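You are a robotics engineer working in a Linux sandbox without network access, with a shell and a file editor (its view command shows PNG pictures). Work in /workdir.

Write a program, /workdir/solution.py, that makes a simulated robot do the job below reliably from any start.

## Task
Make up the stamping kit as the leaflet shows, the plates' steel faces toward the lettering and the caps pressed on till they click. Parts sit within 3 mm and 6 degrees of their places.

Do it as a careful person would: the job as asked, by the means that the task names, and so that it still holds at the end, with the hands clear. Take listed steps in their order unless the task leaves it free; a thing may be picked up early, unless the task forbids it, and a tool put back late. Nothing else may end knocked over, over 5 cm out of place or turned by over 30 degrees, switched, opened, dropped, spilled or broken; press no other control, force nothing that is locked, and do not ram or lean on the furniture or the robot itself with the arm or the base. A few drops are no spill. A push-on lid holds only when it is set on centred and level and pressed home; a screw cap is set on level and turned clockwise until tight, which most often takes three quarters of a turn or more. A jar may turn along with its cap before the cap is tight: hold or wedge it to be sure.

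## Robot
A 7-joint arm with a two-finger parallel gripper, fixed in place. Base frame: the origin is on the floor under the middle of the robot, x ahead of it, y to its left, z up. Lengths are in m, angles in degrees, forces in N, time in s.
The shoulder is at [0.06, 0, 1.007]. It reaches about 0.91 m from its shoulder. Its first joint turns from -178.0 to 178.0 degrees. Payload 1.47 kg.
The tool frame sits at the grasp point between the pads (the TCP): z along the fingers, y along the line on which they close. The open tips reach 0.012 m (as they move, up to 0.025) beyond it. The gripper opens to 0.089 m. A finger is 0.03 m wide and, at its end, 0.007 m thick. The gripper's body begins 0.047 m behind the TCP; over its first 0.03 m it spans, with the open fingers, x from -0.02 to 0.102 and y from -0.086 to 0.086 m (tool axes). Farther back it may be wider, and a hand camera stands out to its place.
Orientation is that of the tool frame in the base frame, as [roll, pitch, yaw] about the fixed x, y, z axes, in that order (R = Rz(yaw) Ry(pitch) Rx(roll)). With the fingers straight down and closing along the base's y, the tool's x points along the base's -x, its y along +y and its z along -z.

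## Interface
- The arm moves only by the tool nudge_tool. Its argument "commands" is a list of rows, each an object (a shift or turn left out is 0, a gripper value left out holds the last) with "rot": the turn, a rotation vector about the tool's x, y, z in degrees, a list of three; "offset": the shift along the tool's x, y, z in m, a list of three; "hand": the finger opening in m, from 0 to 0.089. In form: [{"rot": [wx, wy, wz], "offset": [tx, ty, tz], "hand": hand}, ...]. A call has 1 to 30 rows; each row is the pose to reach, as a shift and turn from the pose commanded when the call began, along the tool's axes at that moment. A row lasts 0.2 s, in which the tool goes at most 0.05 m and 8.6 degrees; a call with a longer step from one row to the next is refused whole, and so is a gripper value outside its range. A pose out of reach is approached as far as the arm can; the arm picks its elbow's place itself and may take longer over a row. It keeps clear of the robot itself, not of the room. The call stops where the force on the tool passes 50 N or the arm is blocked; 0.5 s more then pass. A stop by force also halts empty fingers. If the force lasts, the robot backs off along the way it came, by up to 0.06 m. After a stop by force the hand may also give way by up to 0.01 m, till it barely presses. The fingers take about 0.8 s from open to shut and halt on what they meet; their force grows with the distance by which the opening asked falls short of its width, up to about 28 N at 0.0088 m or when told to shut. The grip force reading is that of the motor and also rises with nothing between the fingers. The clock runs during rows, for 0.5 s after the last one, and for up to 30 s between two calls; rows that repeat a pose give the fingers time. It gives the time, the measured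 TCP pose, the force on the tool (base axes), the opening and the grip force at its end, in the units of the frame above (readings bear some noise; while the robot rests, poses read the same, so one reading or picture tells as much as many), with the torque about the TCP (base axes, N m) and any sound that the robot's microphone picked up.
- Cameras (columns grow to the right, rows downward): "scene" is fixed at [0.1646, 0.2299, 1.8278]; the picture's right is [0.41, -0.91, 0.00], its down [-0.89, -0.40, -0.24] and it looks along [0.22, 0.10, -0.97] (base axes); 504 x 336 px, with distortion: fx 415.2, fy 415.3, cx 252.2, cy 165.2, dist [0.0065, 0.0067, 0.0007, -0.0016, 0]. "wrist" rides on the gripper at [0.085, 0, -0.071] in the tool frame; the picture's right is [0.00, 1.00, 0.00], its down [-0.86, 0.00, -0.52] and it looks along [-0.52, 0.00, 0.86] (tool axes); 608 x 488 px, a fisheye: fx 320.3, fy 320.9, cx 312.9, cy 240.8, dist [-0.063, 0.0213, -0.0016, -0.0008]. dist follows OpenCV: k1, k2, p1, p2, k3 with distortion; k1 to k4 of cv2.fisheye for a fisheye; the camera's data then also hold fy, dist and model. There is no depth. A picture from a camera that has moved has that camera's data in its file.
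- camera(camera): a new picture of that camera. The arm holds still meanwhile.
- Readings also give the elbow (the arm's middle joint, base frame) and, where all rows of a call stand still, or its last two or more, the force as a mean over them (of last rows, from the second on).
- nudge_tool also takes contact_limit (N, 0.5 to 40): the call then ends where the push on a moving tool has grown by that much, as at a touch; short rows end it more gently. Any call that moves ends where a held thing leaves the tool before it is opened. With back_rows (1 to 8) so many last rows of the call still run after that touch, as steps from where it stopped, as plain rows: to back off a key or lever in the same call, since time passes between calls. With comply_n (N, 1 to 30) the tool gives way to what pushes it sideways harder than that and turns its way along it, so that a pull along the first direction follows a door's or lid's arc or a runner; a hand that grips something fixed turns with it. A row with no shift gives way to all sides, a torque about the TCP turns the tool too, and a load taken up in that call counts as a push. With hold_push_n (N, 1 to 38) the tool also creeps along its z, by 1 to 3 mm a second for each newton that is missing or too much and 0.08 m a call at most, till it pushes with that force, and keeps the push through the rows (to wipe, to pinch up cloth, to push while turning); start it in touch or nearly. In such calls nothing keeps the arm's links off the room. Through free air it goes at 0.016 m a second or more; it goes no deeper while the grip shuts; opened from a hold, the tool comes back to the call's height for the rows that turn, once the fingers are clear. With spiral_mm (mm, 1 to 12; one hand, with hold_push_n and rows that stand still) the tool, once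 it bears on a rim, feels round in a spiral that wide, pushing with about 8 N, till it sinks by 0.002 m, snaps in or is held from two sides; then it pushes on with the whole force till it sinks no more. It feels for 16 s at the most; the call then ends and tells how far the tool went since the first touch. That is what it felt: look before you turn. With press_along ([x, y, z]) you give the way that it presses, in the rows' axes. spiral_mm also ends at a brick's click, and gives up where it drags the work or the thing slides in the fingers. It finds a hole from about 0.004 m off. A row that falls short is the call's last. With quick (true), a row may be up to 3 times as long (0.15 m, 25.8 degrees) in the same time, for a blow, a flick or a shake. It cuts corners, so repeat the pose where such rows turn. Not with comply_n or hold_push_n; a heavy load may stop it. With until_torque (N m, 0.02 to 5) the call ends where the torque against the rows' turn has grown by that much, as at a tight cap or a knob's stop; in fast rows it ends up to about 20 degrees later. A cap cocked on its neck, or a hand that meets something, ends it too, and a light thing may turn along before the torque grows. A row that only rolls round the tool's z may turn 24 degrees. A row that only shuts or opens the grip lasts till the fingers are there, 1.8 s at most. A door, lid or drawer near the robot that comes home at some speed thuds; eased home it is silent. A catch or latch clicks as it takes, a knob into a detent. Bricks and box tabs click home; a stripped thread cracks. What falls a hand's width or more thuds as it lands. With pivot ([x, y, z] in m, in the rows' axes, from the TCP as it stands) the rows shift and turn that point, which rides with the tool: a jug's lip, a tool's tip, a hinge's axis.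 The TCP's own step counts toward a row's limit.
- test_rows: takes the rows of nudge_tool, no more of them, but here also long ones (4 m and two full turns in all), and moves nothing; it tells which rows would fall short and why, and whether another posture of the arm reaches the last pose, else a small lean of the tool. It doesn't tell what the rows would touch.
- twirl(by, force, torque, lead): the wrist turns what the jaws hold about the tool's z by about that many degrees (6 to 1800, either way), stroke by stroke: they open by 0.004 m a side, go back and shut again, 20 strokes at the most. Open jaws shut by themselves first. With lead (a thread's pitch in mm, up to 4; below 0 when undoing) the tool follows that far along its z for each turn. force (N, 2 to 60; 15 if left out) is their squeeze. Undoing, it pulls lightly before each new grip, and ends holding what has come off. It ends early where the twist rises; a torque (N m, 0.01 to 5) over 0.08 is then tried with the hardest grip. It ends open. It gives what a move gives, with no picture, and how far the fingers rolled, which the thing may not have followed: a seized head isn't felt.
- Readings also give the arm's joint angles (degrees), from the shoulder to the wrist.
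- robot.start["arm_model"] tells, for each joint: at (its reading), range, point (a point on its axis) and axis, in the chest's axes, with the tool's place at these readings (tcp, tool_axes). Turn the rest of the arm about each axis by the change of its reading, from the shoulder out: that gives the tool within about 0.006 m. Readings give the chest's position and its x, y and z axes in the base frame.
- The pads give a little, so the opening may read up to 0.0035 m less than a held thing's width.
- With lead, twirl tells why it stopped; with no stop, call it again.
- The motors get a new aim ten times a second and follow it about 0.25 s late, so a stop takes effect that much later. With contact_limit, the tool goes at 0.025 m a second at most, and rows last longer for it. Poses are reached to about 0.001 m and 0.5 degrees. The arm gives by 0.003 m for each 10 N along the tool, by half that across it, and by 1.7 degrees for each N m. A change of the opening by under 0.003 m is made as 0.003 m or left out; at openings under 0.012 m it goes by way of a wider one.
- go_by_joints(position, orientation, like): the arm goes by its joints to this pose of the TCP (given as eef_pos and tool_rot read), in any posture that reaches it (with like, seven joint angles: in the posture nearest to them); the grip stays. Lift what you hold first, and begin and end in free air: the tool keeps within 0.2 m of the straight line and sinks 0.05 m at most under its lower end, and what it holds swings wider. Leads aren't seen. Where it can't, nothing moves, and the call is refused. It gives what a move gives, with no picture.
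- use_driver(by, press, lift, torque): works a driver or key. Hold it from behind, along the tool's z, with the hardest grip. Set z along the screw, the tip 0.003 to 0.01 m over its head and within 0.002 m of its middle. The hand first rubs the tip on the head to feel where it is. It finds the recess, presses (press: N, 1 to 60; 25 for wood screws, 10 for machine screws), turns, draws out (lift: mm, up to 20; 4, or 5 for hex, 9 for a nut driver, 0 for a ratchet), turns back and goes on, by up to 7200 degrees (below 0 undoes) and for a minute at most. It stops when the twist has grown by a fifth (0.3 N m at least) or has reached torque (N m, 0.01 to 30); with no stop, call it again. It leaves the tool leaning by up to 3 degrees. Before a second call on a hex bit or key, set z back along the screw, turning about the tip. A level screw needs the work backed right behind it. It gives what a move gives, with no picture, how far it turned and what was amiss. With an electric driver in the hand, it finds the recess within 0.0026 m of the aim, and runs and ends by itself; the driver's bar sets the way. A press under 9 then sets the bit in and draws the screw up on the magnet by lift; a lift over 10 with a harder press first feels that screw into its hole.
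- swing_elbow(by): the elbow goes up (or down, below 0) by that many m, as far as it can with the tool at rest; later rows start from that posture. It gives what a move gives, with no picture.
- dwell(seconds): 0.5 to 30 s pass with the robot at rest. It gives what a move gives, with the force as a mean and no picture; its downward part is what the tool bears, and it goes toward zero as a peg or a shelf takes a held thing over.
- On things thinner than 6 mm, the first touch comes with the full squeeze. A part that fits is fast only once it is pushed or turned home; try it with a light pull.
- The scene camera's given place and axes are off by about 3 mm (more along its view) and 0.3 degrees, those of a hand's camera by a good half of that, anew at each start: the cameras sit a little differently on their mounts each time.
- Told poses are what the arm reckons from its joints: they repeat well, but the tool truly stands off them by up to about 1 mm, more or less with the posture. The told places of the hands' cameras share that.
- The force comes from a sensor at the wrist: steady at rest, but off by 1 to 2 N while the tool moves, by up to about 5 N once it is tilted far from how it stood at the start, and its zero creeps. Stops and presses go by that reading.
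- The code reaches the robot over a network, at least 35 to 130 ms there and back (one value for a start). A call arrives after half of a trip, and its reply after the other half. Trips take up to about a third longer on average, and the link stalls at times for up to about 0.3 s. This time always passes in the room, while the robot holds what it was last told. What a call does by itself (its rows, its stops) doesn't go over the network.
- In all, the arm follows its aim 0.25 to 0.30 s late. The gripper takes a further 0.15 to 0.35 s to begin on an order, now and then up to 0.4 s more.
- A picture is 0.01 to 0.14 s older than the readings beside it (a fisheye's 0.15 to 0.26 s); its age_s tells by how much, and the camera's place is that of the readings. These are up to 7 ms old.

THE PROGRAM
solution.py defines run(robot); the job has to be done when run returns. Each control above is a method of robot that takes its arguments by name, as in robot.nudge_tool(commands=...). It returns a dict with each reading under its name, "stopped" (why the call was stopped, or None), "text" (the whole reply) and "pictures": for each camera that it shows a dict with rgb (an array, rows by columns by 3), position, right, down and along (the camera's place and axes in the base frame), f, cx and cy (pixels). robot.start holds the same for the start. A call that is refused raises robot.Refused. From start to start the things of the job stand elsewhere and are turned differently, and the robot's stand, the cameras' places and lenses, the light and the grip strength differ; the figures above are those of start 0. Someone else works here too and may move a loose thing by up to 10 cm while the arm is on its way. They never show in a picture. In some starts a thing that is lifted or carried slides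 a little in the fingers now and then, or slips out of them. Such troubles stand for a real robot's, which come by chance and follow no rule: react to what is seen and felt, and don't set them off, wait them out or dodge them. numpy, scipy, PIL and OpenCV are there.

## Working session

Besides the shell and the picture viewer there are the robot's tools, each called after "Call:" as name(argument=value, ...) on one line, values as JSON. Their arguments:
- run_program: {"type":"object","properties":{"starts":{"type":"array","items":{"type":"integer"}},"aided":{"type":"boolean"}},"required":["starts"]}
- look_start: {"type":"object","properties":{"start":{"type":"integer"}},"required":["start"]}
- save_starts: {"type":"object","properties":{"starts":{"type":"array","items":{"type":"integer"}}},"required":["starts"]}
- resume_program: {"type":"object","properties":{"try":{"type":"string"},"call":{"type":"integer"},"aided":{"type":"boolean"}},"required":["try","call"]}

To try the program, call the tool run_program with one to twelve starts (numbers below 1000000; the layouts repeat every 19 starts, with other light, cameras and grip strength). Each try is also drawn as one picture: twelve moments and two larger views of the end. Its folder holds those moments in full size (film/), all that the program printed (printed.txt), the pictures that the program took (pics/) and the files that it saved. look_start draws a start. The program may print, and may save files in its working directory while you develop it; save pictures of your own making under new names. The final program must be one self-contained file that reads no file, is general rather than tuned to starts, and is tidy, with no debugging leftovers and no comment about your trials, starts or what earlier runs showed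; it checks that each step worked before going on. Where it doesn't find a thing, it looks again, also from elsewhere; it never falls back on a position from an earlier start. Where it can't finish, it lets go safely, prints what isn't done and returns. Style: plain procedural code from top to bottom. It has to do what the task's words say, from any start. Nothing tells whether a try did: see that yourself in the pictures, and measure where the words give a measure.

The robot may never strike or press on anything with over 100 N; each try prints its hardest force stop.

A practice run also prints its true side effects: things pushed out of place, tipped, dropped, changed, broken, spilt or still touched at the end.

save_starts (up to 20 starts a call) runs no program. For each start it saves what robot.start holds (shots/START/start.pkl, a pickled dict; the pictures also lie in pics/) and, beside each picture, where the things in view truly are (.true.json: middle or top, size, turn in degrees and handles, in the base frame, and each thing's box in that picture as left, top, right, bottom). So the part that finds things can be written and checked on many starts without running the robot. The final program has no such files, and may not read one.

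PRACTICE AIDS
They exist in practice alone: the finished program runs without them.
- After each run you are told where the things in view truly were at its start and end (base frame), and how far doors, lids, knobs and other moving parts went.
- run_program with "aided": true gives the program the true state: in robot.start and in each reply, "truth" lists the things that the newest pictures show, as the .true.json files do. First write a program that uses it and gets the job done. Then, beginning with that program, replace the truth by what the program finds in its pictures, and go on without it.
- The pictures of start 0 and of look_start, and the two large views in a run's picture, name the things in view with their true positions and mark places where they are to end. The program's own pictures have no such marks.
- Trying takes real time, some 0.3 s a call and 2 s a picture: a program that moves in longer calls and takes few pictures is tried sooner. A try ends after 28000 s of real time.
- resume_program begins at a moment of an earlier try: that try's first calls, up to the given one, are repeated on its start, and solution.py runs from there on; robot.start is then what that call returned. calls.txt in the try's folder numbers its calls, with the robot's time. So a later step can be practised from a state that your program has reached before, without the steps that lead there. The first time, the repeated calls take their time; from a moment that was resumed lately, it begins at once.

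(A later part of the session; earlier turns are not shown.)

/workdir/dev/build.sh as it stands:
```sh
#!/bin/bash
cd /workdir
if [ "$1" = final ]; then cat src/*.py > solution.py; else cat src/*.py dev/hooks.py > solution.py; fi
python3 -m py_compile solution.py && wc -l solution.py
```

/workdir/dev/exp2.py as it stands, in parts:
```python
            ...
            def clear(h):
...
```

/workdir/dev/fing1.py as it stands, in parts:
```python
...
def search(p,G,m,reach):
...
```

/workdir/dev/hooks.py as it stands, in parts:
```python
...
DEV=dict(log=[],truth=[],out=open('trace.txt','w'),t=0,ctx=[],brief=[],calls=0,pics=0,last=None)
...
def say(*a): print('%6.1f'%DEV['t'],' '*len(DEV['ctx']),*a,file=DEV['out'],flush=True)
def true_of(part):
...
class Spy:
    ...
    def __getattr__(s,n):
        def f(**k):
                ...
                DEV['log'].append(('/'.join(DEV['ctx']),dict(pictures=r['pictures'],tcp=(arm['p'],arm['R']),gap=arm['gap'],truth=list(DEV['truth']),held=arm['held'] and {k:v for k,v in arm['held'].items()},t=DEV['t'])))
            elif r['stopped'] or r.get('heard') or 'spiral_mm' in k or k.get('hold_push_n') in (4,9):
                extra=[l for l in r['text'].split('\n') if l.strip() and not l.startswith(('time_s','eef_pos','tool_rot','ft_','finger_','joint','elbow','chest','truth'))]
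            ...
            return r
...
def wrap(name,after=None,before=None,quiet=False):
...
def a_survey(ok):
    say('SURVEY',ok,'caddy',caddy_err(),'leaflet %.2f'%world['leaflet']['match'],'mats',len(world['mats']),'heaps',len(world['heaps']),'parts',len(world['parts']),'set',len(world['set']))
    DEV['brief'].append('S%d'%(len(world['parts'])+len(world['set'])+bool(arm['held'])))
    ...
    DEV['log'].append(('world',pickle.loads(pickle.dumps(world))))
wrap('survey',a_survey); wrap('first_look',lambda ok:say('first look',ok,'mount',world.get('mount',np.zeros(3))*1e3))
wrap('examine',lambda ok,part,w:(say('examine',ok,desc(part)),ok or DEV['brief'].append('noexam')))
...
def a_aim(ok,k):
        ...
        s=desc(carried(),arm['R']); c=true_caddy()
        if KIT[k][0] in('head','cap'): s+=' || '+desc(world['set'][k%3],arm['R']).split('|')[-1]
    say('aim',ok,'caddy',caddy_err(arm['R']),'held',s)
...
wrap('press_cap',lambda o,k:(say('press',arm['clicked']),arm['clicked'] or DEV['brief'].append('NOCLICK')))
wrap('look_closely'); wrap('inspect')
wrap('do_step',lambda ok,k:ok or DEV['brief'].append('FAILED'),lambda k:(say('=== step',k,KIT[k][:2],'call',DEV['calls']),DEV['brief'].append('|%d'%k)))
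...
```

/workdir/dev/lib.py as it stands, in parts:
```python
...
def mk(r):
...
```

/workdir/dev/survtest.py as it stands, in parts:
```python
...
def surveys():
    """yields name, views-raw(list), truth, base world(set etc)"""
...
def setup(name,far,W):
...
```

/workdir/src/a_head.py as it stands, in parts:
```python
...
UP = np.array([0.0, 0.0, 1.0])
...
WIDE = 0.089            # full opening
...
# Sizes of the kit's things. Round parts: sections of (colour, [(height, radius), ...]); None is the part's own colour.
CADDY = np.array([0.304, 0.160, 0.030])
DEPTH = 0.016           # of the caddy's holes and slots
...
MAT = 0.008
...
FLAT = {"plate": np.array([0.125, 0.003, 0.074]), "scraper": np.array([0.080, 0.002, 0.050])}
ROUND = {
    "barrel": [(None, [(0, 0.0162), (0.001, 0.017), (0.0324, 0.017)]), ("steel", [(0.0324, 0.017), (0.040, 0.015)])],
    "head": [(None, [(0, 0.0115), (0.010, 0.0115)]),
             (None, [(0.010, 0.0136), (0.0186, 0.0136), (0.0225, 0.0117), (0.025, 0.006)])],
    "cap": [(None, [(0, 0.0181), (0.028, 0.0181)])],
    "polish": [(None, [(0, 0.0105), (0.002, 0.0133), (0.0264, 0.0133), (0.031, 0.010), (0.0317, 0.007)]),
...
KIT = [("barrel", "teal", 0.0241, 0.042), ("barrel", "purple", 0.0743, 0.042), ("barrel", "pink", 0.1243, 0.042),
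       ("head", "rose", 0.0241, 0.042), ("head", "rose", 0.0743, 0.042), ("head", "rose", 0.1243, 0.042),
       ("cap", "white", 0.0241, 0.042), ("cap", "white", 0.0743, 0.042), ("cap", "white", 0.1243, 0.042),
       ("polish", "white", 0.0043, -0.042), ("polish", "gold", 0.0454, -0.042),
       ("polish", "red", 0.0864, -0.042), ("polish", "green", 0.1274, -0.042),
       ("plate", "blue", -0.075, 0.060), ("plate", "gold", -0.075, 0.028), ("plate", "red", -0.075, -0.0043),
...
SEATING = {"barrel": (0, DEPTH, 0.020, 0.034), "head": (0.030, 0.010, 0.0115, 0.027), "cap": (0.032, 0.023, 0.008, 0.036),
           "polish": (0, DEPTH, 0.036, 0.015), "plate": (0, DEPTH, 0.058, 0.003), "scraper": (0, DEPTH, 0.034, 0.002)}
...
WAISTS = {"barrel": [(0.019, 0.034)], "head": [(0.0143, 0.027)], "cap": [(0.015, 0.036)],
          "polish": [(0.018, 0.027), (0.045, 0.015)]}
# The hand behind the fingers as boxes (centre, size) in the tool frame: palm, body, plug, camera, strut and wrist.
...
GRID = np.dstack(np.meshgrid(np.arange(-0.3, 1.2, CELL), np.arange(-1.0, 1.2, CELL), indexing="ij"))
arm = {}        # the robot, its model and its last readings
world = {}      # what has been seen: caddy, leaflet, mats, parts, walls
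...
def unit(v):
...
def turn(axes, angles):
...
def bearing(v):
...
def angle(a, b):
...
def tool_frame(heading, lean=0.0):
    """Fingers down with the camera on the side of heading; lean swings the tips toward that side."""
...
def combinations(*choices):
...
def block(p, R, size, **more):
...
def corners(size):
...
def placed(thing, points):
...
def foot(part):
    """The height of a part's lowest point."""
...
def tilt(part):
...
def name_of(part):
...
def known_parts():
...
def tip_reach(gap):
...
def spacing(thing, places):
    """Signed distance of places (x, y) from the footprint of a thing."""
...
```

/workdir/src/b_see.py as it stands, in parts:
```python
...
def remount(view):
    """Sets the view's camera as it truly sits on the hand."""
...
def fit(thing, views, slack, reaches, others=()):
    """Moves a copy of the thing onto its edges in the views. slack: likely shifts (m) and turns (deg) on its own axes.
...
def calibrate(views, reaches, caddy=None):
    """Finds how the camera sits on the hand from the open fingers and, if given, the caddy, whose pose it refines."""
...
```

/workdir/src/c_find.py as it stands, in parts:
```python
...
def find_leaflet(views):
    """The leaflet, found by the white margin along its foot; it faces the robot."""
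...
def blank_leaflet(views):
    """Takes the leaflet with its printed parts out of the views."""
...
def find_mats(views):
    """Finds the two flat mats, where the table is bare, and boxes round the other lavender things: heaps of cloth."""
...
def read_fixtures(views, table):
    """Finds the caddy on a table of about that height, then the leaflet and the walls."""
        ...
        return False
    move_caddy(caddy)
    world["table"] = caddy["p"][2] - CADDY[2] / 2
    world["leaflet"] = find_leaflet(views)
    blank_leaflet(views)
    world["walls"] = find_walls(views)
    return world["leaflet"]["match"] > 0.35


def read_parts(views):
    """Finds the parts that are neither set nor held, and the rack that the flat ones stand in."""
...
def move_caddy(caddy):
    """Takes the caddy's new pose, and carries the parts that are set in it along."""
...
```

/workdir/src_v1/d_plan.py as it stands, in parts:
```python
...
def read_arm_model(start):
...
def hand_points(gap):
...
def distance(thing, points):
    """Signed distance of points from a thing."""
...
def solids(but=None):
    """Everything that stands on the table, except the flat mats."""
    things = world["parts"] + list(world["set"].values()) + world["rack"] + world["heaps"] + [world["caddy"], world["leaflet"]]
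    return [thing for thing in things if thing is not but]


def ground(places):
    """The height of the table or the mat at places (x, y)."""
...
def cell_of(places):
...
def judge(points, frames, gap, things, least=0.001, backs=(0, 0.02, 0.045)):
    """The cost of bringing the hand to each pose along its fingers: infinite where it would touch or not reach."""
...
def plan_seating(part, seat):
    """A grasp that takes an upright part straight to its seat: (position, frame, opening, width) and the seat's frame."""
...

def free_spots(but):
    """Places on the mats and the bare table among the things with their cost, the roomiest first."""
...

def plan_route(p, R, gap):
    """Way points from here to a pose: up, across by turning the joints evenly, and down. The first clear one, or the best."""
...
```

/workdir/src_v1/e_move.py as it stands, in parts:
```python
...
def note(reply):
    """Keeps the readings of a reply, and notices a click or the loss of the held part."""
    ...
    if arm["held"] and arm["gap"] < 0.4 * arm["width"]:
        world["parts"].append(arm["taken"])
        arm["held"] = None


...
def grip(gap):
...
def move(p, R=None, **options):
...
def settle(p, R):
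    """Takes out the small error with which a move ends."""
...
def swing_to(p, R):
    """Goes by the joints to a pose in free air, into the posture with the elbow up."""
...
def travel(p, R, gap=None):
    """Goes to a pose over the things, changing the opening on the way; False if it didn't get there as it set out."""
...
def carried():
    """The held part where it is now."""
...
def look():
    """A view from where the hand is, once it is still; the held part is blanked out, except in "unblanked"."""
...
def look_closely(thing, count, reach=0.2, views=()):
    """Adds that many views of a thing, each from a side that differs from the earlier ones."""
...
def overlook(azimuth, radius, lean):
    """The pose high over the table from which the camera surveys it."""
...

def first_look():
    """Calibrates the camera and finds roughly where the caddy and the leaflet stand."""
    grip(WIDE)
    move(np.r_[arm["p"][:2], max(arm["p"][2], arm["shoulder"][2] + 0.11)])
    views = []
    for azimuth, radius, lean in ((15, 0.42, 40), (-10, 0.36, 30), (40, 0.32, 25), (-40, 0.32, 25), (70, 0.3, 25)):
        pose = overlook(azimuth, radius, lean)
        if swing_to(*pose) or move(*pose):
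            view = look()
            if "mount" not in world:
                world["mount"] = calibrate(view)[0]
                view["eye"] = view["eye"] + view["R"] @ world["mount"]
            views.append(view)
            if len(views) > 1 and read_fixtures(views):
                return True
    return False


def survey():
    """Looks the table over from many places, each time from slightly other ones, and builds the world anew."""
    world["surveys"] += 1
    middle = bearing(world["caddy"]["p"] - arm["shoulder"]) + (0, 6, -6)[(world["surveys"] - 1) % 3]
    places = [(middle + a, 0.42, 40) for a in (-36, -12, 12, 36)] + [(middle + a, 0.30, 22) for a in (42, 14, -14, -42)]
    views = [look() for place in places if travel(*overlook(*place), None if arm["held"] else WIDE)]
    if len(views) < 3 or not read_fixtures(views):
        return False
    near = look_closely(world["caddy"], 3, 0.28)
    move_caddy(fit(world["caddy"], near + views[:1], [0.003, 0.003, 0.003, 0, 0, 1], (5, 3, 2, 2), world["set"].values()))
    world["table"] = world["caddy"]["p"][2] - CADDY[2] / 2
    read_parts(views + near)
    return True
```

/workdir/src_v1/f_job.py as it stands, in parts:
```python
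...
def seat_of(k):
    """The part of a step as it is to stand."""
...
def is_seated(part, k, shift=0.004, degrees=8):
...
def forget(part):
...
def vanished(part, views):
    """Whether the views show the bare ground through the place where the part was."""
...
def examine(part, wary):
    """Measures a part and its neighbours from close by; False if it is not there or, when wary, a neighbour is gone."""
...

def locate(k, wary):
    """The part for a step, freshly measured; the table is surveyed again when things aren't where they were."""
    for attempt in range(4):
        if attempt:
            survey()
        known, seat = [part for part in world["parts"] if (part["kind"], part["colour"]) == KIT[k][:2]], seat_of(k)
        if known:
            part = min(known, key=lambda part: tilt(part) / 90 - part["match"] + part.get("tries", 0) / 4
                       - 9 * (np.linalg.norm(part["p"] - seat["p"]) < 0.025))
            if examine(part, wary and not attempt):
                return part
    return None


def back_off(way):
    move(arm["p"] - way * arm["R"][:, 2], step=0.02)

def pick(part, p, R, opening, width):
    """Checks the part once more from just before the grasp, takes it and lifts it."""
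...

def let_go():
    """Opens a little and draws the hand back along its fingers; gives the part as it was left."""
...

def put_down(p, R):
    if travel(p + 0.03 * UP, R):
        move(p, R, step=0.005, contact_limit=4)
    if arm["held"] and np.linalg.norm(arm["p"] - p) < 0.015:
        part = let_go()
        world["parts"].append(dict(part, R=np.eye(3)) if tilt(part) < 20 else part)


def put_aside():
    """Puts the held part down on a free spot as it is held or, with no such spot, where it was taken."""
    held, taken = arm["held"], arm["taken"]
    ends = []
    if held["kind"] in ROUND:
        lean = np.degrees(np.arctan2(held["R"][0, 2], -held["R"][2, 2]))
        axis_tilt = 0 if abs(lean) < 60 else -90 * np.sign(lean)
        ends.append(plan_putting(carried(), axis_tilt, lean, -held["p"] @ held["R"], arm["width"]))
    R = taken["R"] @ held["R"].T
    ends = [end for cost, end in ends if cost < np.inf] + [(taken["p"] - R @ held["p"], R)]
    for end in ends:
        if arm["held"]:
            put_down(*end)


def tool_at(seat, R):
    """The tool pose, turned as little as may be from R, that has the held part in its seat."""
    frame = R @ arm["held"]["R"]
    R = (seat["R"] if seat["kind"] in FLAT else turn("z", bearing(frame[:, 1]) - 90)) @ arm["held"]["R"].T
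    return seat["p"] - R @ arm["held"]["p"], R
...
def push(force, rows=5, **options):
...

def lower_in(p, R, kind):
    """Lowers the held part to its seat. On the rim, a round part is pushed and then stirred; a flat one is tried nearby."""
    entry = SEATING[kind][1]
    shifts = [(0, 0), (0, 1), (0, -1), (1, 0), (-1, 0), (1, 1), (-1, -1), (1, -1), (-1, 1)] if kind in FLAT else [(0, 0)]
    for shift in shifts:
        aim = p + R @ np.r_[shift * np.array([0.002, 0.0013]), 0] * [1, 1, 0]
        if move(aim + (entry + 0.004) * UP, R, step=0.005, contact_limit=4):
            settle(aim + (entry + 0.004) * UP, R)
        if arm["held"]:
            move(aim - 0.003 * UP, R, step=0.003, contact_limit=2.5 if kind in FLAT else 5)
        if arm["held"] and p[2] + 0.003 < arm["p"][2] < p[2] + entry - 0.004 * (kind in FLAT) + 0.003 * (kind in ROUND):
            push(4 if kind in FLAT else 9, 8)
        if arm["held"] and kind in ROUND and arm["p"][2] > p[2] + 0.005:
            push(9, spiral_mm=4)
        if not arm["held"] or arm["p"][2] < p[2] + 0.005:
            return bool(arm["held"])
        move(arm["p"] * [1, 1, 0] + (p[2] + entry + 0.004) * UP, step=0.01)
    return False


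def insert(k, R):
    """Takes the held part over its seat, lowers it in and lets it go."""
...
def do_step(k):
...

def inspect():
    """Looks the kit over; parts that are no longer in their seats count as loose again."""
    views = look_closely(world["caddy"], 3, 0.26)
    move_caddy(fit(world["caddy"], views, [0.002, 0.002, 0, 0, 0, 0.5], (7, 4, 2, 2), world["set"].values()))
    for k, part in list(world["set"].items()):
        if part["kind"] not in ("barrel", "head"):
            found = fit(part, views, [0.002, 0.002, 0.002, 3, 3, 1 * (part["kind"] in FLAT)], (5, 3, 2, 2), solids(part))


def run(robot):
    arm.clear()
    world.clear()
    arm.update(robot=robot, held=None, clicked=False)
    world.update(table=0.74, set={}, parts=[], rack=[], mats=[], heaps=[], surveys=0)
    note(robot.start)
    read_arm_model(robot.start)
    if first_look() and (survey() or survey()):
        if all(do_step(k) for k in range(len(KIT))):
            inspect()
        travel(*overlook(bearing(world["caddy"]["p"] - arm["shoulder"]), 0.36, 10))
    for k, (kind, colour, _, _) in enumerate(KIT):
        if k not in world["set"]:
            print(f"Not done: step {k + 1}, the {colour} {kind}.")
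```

View /tmp/a.png

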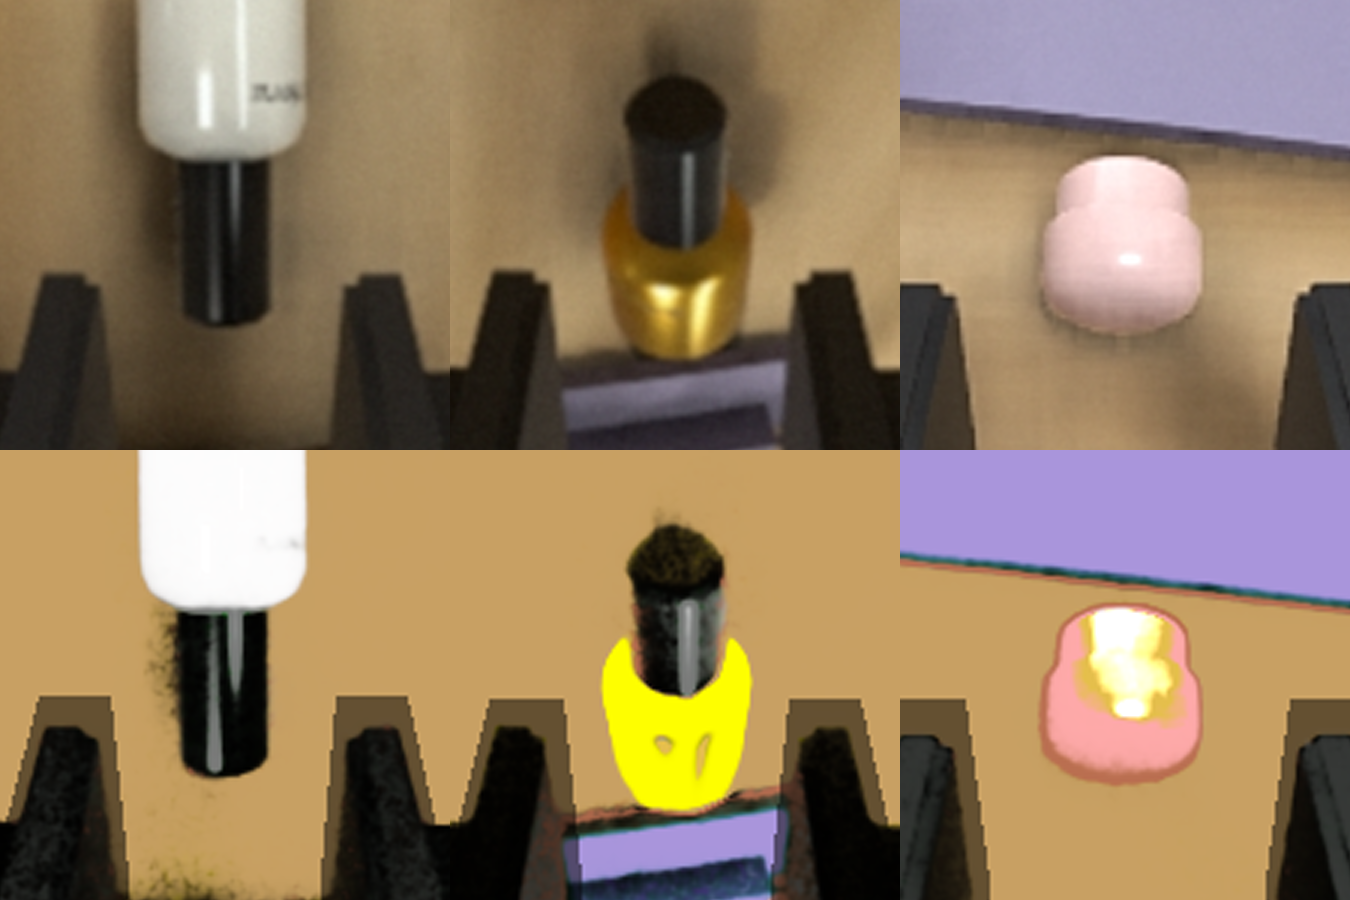

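```bash
cd /workdir && python3 - <<'EOF'
p='src/d_plan.py'; s=open(p).read()
i=s.index('def free_spots'); j=s.index('def plan_route')
s=s[:i]+'''def free_spots(part):
    """The best places to put a part down, with their cost. Only what lies between the big things is surely table."""
    places = GRID[::4, ::4].reshape(-1, 2)
    known = world["mats"] + world["heaps"] + [world["caddy"], world["leaflet"]]
    hull = cv2.convexHull(np.float32(np.vstack([placed(thing, corners(thing["size"]))[:, :2] for thing in known])))
    places = places[[cv2.pointPolygonTest(hull, place, True) > 0.015 for place in places.tolist()]]
    room = np.min([spacing(thing, places) for thing in solids(part) + world["shunned"]], 0)
    edge = np.min([abs(spacing(mat, places)) for mat in world["mats"]], 0)
    bare = cv2.blur(world["bare"], (9, 9))[cell_of(places)]
    behind = (places - world["leaflet"]["p"][:2]) @ unit(world["leaflet"]["R"][:2, 1]) > -0.08
    cost = 30 * np.exp(-room / 0.02) + 20 * np.exp(-edge / 0.012) + 4 * (1 - bare) + 3 * np.linalg.norm(places - part["p"][:2], axis=1)
    cost += ((np.linalg.norm(places - arm["shoulder"][:2], axis=1) - 0.5) / 0.12) ** 2
    order = []
    for k in np.argsort(cost):
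        if room[k] > 0.03 and edge[k] > 0.02 and not behind[k] and all(np.linalg.norm(places[k] - places[j]) > 0.02 for j in order):
            order.append(k)
    return places[order[:40]], cost[order[:40]]


def holds(part):
    """Ways to hold a round part, by a waist or by its ends: width, then tool frames and TCPs in its frame, and costs."""
    ways = []
    for height, width in WAISTS[part["kind"]]:
        lean, side, depth = combinations(np.arange(-180, 180, 7.5), np.arange(-2, 3) * 0.004, (0.004, 0.008))
        ways.append((width, height - part["size"][2] / 2, tool_frame(0, lean), side, depth, 3 * (width < 0.02)))
    end, side, depth = combinations((90, -90), np.arange(-3, 4) * 0.004, (0.004, 0.008))
    ways.append((part["size"][2], 0, turn("x", end[:, None]) @ tool_frame(0), side, depth, 8))
    for width, height, frames, side, depth, cost in ways:
        offsets = height * UP - side[:, None] * frames[:, :, 0] - (tip_reach(width) - depth)[:, None] * frames[:, :, 2]
        cloud = offsets[:, None] + hand_points(width + 0.003) @ frames.transpose(0, 2, 1)
        free = distance(dict(part, p=np.zeros(3), R=np.eye(3)), cloud.reshape(-1, 3)).reshape(len(side), -1).min(1) > 0.0005
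        yield width, frames[free], offsets[free], (cost + (side / 0.006) ** 2 + (0.008 - depth) / 0.002)[free]


def put_leans(part, width, frames, offsets):
    """For each hold, the cost, the hand's lean and the TCP's height for putting the part down upright or else lying."""
    leans = np.arange(-60, 61, 3.75)
    ups = tool_frame(0, leans)[:, 2]
    vertical = ups @ frames.transpose(0, 2, 1)
    surface = np.vstack([points for points, _ in part["sections"]])
    resting = (vertical @ offsets[..., None])[..., 0] - (vertical @ surface.T).min(2)
    fall = np.maximum(0.002 - (ups @ hand_points(width + 0.012).T).min(1) - resting, 0)
    tilts = angle(vertical, UP)
    cost = np.where(tilts < 12, (tilts / 5) ** 2, np.where(abs(tilts - 90) < 2, 40, np.inf))
    cost = np.where(fall < 0.007, cost + fall / 0.001 + (leans / 30) ** 2, np.inf)
    best = np.arange(len(cost)), cost.argmin(1)
    return cost[best], leans[best[1]], (resting + fall)[best]


def plan_putting(part, width, frame, offset):
    """Where to put a round part down from a hold; if it comes to lie, then so that it can be stood up from there."""
    (worry,), (lean,), (height,) = put_leans(part, width, frame[None], offset[None])
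    spots, cost = free_spots(part)
    if not len(spots) or worry == np.inf:
        return np.inf, None
    index, heading = combinations(range(len(spots)), range(0, 360, 15))
    spots, frames = np.c_[spots, ground(spots)][index.astype(int)], tool_frame(heading, lean)
    poses = frames @ frame.T
    points = spots + poses @ offset * [1, 1, 0] + height * UP
    cost = cost[index.astype(int)] + judge(points, frames, width + 0.012, solids(part))
    if abs(poses[0, 2, 2]) < 0.5:
        nexts = [tool_frame(bearing(-np.sign(slant) * poses[:, :, 2]), slant) for slant in (58, -32)]
        cost += np.min([judge(spots + 0.024 * UP - 0.02 * R[:, :, 2], R, 0.045, solids(part)) for R in nexts], 0).clip(0, 60)
    k = cost.argmin()
    return cost[k], (points[k], frames[k])


def plan_staging(part):
    """A grasp and a pose in which to put a round part down: upright if the hand can turn that far, else lying."""
    options = []
    for width, frames, offsets, worry in holds(part):
        worry = worry + put_leans(part, width, frames, offsets)[0]
        hold, spin = combinations(np.flatnonzero(worry < np.inf), range(0, 360, 15))
        poses = part["R"] @ turn("z", spin[:, None])
        R = poses @ frames[hold.astype(int)]
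        steep = (R[:, 2, 2] < -0.47) & (abs(R[:, 2, 1]) < 0.55)
        hold, R = hold[steep].astype(int), R[steep]
        points = part["p"] + (poses[steep] @ offsets[hold, :, None])[..., 0]
        for spare, more in ((0.015, 0), (0.009, 2)):
            cost = judge(points, R, width + spare, solids(part)) + worry[hold] + more + 3 * (1 + R[:, 2, 2]) + 8 * R[:, 2, 1] ** 2
            options += [(cost[k], (points[k], R[k], width + spare, width), frames[hold[k]], offsets[hold[k]])
                        for k in np.argsort(cost)[:4] if cost[k] < np.inf]
    best = (np.inf, None, None)
    for cost, grasp, frame, offset in sorted(options, key=lambda option: option[0]):
        if cost + 15 < best[0]:
            worry, end = plan_putting(part, grasp[3], frame, offset)
            best = min(best, (cost + worry, grasp, end), key=lambda plan: plan[0])
    return best


'''+s[j:]
s=s.replace('''    things = world["parts"] + list(world["set"].values()) + world["rack"] + world["heaps"] + [world["caddy"], world["leaflet"]]''','''    things = known_parts() + world["rack"] + world["heaps"] + [world["caddy"], world["leaflet"]]''')
open(p,'w').write(s)

p='src/e_move.py'; s=open(p).read()
s=s.replace('''        world["parts"].append(arm["taken"])
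        arm["held"] = None
''','''        world["parts"].append(arm["taken"])
        arm["held"], world["stale"] = None, True
''')
i=s.index('def first_look')
s=s[:i]+'''def first_look():
    """Calibrates the camera by the fingers and finds roughly where the caddy and the leaflet stand."""
    grip(WIDE)
    move(np.r_[arm["p"][:2], max(arm["p"][2], arm["shoulder"][2] + 0.11)])
    views = []
    for azimuth, radius, lean in ((15, 0.42, 40), (-10, 0.36, 30), (40, 0.32, 25), (-40, 0.32, 25), (70, 0.3, 25)):
        pose = overlook(azimuth, radius, lean)
        if swing_to(*pose) or move(*pose):
            views.append(look())
            calibrate(views, (12, 8, 5, 3, 2, 2))
        if len(views) > 1 and any(read_fixtures(views, height) for height in TABLE_HEIGHTS[:2 * len(views) - 3]):
            return True
    return False


def survey():
    """Looks the table over from many places, each time from slightly other ones, and builds the world anew."""
    middle = bearing(world["caddy"]["p"] - arm["shoulder"]) + (0, 6, -6)[world["surveys"] % 3]
    places = [(middle + a, 0.42, 40) for a in (-36, -12, 12, 36)] + [(middle + a, 0.30, 22) for a in (42, 14, -14, -42)]
    far = [look() for place in places if travel(*overlook(*place), None if arm["held"] else WIDE)]
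    world["surveys"] += 1
    if len(far) < 3 or not read_fixtures(far, world["table"]):
        return False
    find_mats(far)
    near = look_closely(world["caddy"], 3, 0.28)
    blank_leaflet(near)
    if not world["set"] and not arm["held"]:
        calibrate(far + near, (4, 3, 2, 2), world["caddy"])
        world["table"] = world["caddy"]["p"][2] - CADDY[2] / 2
    caddy = dict(world["caddy"], p=np.r_[world["caddy"]["p"][:2], world["table"] + CADDY[2] / 2])
    move_caddy(fit(caddy, near + far, [0.003, 0.003, 0, 0, 0, 1], (4, 2, 2), world["set"].values()))
    read_parts(far + near)
    world["stale"] = False
    return True
'''
open(p,'w').write(s)

p='src/c_find.py'; s=open(p).read()
s=s.replace('''    move_caddy(caddy)
    world["table"] = caddy["p"][2] - CADDY[2] / 2
    world["leaflet"] = find_leaflet(views)
''','''    move_caddy(caddy)
    if not world["surveys"]:
        world["table"] = caddy["p"][2] - CADDY[2] / 2
    world["leaflet"] = find_leaflet(views)
''')
open(p,'w').write(s)

p='src/a_head.py'; s=open(p).read()
s=s.replace('''CADDY = np.array''','''TABLE_HEIGHTS = (0.75, 0.71, 0.79, 0.67, 0.83)      # where the search for the table top begins
CADDY = np.array''',1)
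s=s.replace('"polish": [(0.018, 0.027), (0.045, 0.015)]','"polish": [(0.018, 0.027), (0.046, 0.015)]')
open(p,'w').write(s)
EOF
cat > dev/plantest.py <<'EOF'
exec(open('/workdir/dev/survtest.py').read().split("if __name__")[0])
sel=sys.argv[1]
for n,(name,far,near,T,W) in enumerate(surveys()):
    if not __import__('re').search(sel,name) or not name.endswith('#0'): continue
    setup(name,far,W); world['mount']=np.zeros(6); world['shunned']=[]
    V=[mk(r) for r in far]; calibrate(V[:1],(12,8,5,3,2,2)); [remount(v) for v in V]
    ok=read_fixtures(V,.75); N=[mk(r) for r in near]; calibrate(V+N,(4,3,2,2),world['caddy']); world['table']=world['caddy']['p'][2]-.015
    blank_leaflet(N); find_mats(V); read_parts(V+N)
    for p in world['parts']:
        above=min(foot(p)-world['table']-np.array([0,MAT]),key=abs); p['p'][2]-=above*(abs(above)<.005)
    print('==',name,'spots',len(free_spots(world['parts'][-1])[0]))
    for k,st in enumerate(KIT):
        c=[p for p in world['parts'] if name_of(p)==st[:2]]
        part=min(c,key=tilt); o='%d %s'%(k,st[0]); show=False
        for it in range(4):
            t0=time.time()
            cost,g,R=plan_seating(part,seat_of(k)) if tilt(part)<7 else (np.inf,None,None)
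            o+=' | tilt %.0f seat %.0f'%(tilt(part),cost)
            if cost<22 or st[0] in FLAT: show|=cost>22; break
            c2,g2,e=plan_staging(part); show=True; o+=' stage %.0f %.0fs'%(c2,time.time()-t0)
            if not g2 or cost<c2+5: break
            o+=' %.0f>%.0f w%.0f'%(angle(g2[1][:,2],-UP),angle(e[1][:,2],-UP),g2[3]*1e3)
            M=e[1]@g2[1].T; part['p']=e[0]+M@(part['p']-g2[0]); part['R']=M@part['R']
            if tilt(part)<20: part['R']=np.eye(3)
            part['p'][2]+=ground(part['p'][:2])-foot(part)
        if show: print(o,flush=True)
        forget(part); world['set'][k]=seat_of(k)
EOF
(python3 dev/plantest.py 'start(0|1|5)#' > /tmp/o0 2>&1 & python3 dev/plantest.py 'start1[0348]#' > /tmp/o1 2>&1; wait); cat /tmp/o0 /tmp/o1
```

```text
== 012_start0#0 spots 40
5 head | tilt 96 seat inf stage 25 2s 36>56 w27 | tilt 0 seat 10
8 cap | tilt 16 seat inf stage 6 6s 5>15 w36 | tilt 0 seat 6
9 polish | tilt 90 seat inf stage 34 3s 22>56 w15 | tilt 0 seat 0
10 polish | tilt 93 seat inf stage 48 4s 5>7 w27 | tilt 90 seat inf stage 17 2s 30>60 w27 | tilt 0 seat 1
== 012_start1#0 spots 40
1 barrel | tilt 99 seat inf stage 50 4s 21>30 w34 | tilt 90 seat inf stage 13 3s 30>56 w34 | tilt 0 seat 7
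5 head | tilt 180 seat inf stage 62 4s 60>30 w27 | tilt 90 seat inf stage 18 3s 30>56 w27 | tilt 0 seat 12
10 polish | tilt 86 seat inf stage 21 3s 26>60 w27 | tilt 0 seat 1
== 012_start5#0 spots 40
1 barrel | tilt 21 seat inf stage 10 3s 23>38 w34 | tilt 0 seat 5
5 head | tilt 180 seat inf stage 63 4s 60>30 w27 | tilt 90 seat inf stage 20 3s 37>49 w27 | tilt 0 seat 10
8 cap | tilt 20 seat inf stage 5 7s 8>15 w36 | tilt 0 seat 7
== 011_start14#0 spots 40
5 head | tilt 91 seat inf stage 28 2s 24>60 w27 | tilt 0 seat 11
== 012_start10#0 spots 40
1 barrel | tilt 0 seat 23 stage 4 5s 15>15 w34 | tilt 0 seat 5
11 polish | tilt 56 seat inf stage 11 8s 19>34 w27 | tilt 0 seat 1
== 012_start13#0 spots 40
5 head | tilt 97 seat inf stage 20 3s 59>34 w27 | tilt 0 seat 10
9 polish | tilt 89 seat inf stage 62 6s 1>0 w58 | tilt 90 seat inf stage 14 6s 60>30 w27 | tilt 0 seat 1
10 polish | tilt 88 seat inf stage 17 3s 20>60 w27 | tilt 0 seat 1
11 polish | tilt 45 seat inf stage 13 8s 22>22 w27 | tilt 0 seat 1
== 012_start18#0 spots 40
1 barrel | tilt 21 seat inf stage 15 2s 31>45 w34 | tilt 0 seat 5
5 head | tilt 0 seat 23 stage 14 8s 0>0 w27 | tilt 0 seat 10
8 cap | tilt 17 seat inf stage 7 4s 7>15 w36 | tilt 0 seat 6
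9 polish | tilt 25 seat inf stage 10 11s 10>15 w27 | tilt 0 seat 0
```

```bash
cd /workdir && python3 - <<'EOF'
p='src/f_job.py'; s=open(p).read()
def sub(a,b,new):
    global s
    i=s.index(a); j=s.index(b) if b else len(s); s=s[:i]+new+s[j:]
sub('def locate','def back_off','''def locate(k, wary):
    """The part for a step, freshly measured; the table is surveyed again when things aren't where they were."""
    for _ in range(4):
        surveyed = world["stale"] and survey()
        known, seat = [part for part in world["parts"] if name_of(part) == KIT[k][:2]], seat_of(k)
        if known:
            part = min(known, key=lambda part: tilt(part) / 90 - part["match"] + part.get("tries", 0) / 4
                       - 9 * (np.linalg.norm(part["p"] - seat["p"]) < 0.025))
            if examine(part, wary and not surveyed):
                return part
        wary, world["stale"] = False, True
    return None


''')
sub('def pick','def let_go','''def drift(part, view):
    """How far the view shows a part to lie off its known place, on the level; None if it isn't there."""
    level = part if part["kind"] in FLAT else dict(
        part, R=np.eye(3), sections=[(points @ part["R"].T, colour) for points, colour in part["sections"]])
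    seen = fit(level, [view], [0.001 if part["kind"] in FLAT else 0.002, 0.002, 0, 0, 0, 0], (7, 4, 2, 2), solids(part))
    if vanished(part, [view]) or np.linalg.norm(seen["p"] - part["p"]) > 0.005 or (seen["match"] < 0.15 and seen["seen"] > 20):
        return None
    return (seen["p"] - part["p"]) * (seen["match"] > 0.35)


def pick(part, p, R, opening, width):
    """Checks the part once more from just before the grasp, takes it and lifts it."""
    if not travel(p - 0.04 * R[:, 2], R, opening):
        return False
    shift, world["stale"] = drift(part, look()), True
    if shift is None:
        return False
    p, part["p"] = p + shift, part["p"] + shift
    settle(p - 0.04 * R[:, 2], R)
    move(p, R, step=0.01, contact_limit=6)
    if np.linalg.norm(arm["p"] - p) < 0.004:
        grip(0)
        if abs(arm["gap"] - width) < min(0.005, 0.6 * width):
            arm.update(held=dict(part, p=(part["p"] - arm["p"]) @ arm["R"] * [1, 0, 1], R=R.T @ part["R"]), taken=part, width=width)
            forget(part)
            world["stale"] = False
            move(arm["p"] + 0.04 * UP, step=0.01)
            return bool(arm["held"])
        grip(opening)
    back_off(0.04)
    return False


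''')
sub('def put_down','def tool_at','''def put_down(p, R):
    """Lowers the held part till it touches and lets it go; a spot where it doesn't touch at that height is shunned."""
    if not travel(p + 0.03 * UP, R):
        return
    free = move(p + 0.006 * UP, R, step=0.004, contact_limit=4) and move(p - 0.008 * UP, R, step=0.002, contact_limit=3)
    if arm["held"] and not free and arm["p"][2] < p[2] + 0.012:
        part = let_go()
        world["parts"].append(dict(part, R=np.eye(3)) if tilt(part) < 20 and part["kind"] in ROUND else part)
    elif arm["held"]:
        world["shunned"].append(block(carried()["p"], np.eye(3), [0.04] * 3))
        move(p + 0.03 * UP, R, step=0.01)


def put_aside():
    """Puts the held part down on a free spot as it is held or, failing that, where it was taken."""
    for _ in range(3):
        held = arm["held"]
        if held and held["kind"] in ROUND:
            cost, end = plan_putting(carried(), arm["width"], held["R"].T, -held["p"] @ held["R"])
            if cost < np.inf:
                put_down(*end)
    if arm["held"]:
        R = arm["taken"]["R"] @ arm["held"]["R"].T
        put_down(arm["taken"]["p"] - R @ arm["held"]["p"], R)


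''')
sub('def lower_in','def insert','''def lower_in(p, R, kind):
    """Lowers the held part to its seat with a light push where it catches; if it stays on the rim, it is tried nearby."""
    over, gentle = (SEATING[kind][1] + 0.004) * UP, 0.5 if kind in FLAT else 1
    for x, y in ((0, 0), (1, 0), (-1, 0), (0, 1), (0, -1), (1, 1), (-1, -1), (1, -1), (-1, 1)):
        aim, height = p + R @ [0.0018 * x, 0.0013 * y, 0] * [1, 1, 0], np.inf
        if move(aim + over, R, step=0.005, contact_limit=4):
            settle(aim + over, R)
        if arm["held"]:
            move(aim - 0.003 * UP, R, step=0.003 * gentle, contact_limit=5 * gentle)
        while arm["held"] and p[2] + 0.003 < arm["p"][2] < height - 0.001:
            height = arm["p"][2]
            push(9 * gentle, 8)
        if not arm["held"] or arm["p"][2] < p[2] + 0.005:
            return bool(arm["held"])
        move(arm["p"] * [1, 1, 0] + p[2] * UP + over, step=0.01)
    return False


''')
sub('def inspect',None,'''def inspect():
    """Looks the kit over; a polish, plate or scraper that is no longer seen in its seat counts as loose again."""
    views = look_closely(world["caddy"], 3, 0.26)
    if views:
        move_caddy(fit(world["caddy"], views, [0.002, 0.002, 0, 0, 0, 0.5], (7, 4, 2, 2), world["set"].values()))
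        for k, part in list(world["set"].items()):
            found = fit(part, views, [0.002, 0.002, 0.002, 3, 3, 1 * (part["kind"] in FLAT)], (5, 3, 2, 2), solids(part))
            if part["kind"] in ("polish", *FLAT) and (found["match"] < 0.2 or not is_seated(found, k)):
                world["parts"].append(world["set"].pop(k))


def make_up_kit():
    """Does the leaflet's steps in order, and once more those that the last look finds undone."""
    for last in (False, True):
        for k in range(len(KIT)):
            if k not in world["set"] and not do_step(k):
                return
        if not last:
            inspect()


def run(robot):
    arm.clear()
    world.clear()
    arm.update(robot=robot, held=None, clicked=False)
    world.update(mount=np.zeros(6), set={}, parts=[], rack=[], mats=[], heaps=[], shunned=[], surveys=0)
    note(robot.start)
    read_arm_model(robot.start)
    if first_look() and (survey() or survey()):
        try:
            make_up_kit()
        except robot.Refused as refusal:
            print("A move was refused:", refusal)
        if arm["held"]:
            move(arm["p"] * [1, 1, 0] + world["table"] * UP, step=0.004, contact_limit=4)
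            let_go()
        travel(*overlook(bearing(world["caddy"]["p"] - arm["shoulder"]), 0.36, 10))
    undone = [f"{colour} {kind}" for k, (kind, colour, _, _) in enumerate(KIT) if k not in world["set"]]
    print("Not done: " + ", ".join(undone) if undone else "The kit is made up.")
''')
open(p,'w').write(s)

p='src/e_move.py'; s=open(p).read()
s=s.replace('''    read_parts(far + near)
''','''    read_parts(far + near)
    if len(known_parts()) + bool(arm["held"]) < len(KIT):
        more = [view for mat in world["mats"] for view in look_closely(mat, 3, 0.28)]
        blank_leaflet(more)
        read_parts(far + near + more)
''')
open(p,'w').write(s)

p='dev/hooks.py'; s=open(p).read()
s=s.replace("world.get('mount',np.zeros(3))*1e3","world['mount']*1e3")
s=s.replace("say('SURVEY',ok,","say('SURVEY',ok,'mount',world['mount']*1e3,")
s=s.replace("k.get('hold_push_n') in (4,9)","k.get('hold_push_n') in (4.5,9)")
s=s.replace("wrap('look_closely'); wrap('inspect')","wrap('look_closely'); wrap('inspect',lambda o:(say('inspect',len(world['set'])),len(world['set'])==17 or DEV['brief'].append('REDO')))\nwrap('drift',lambda o,*a:say('drift',o if o is None else o*1e3))")
s=s.replace("""        if KIT[k][0] in('head','cap'): s+=""","""        t=true_of(carried())
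        if t and np.linalg.norm(carried()['p']-t['centre'])>.003: DEV['brief'].append('SLID%s'%((t['centre']-carried()['p'])@arm['R']*1e3).round())
        if KIT[k][0] in('head','cap'): s+=""")
open(p,'w').write(s)
EOF
dev/build.sh
```

```text
1507 solution.py
```

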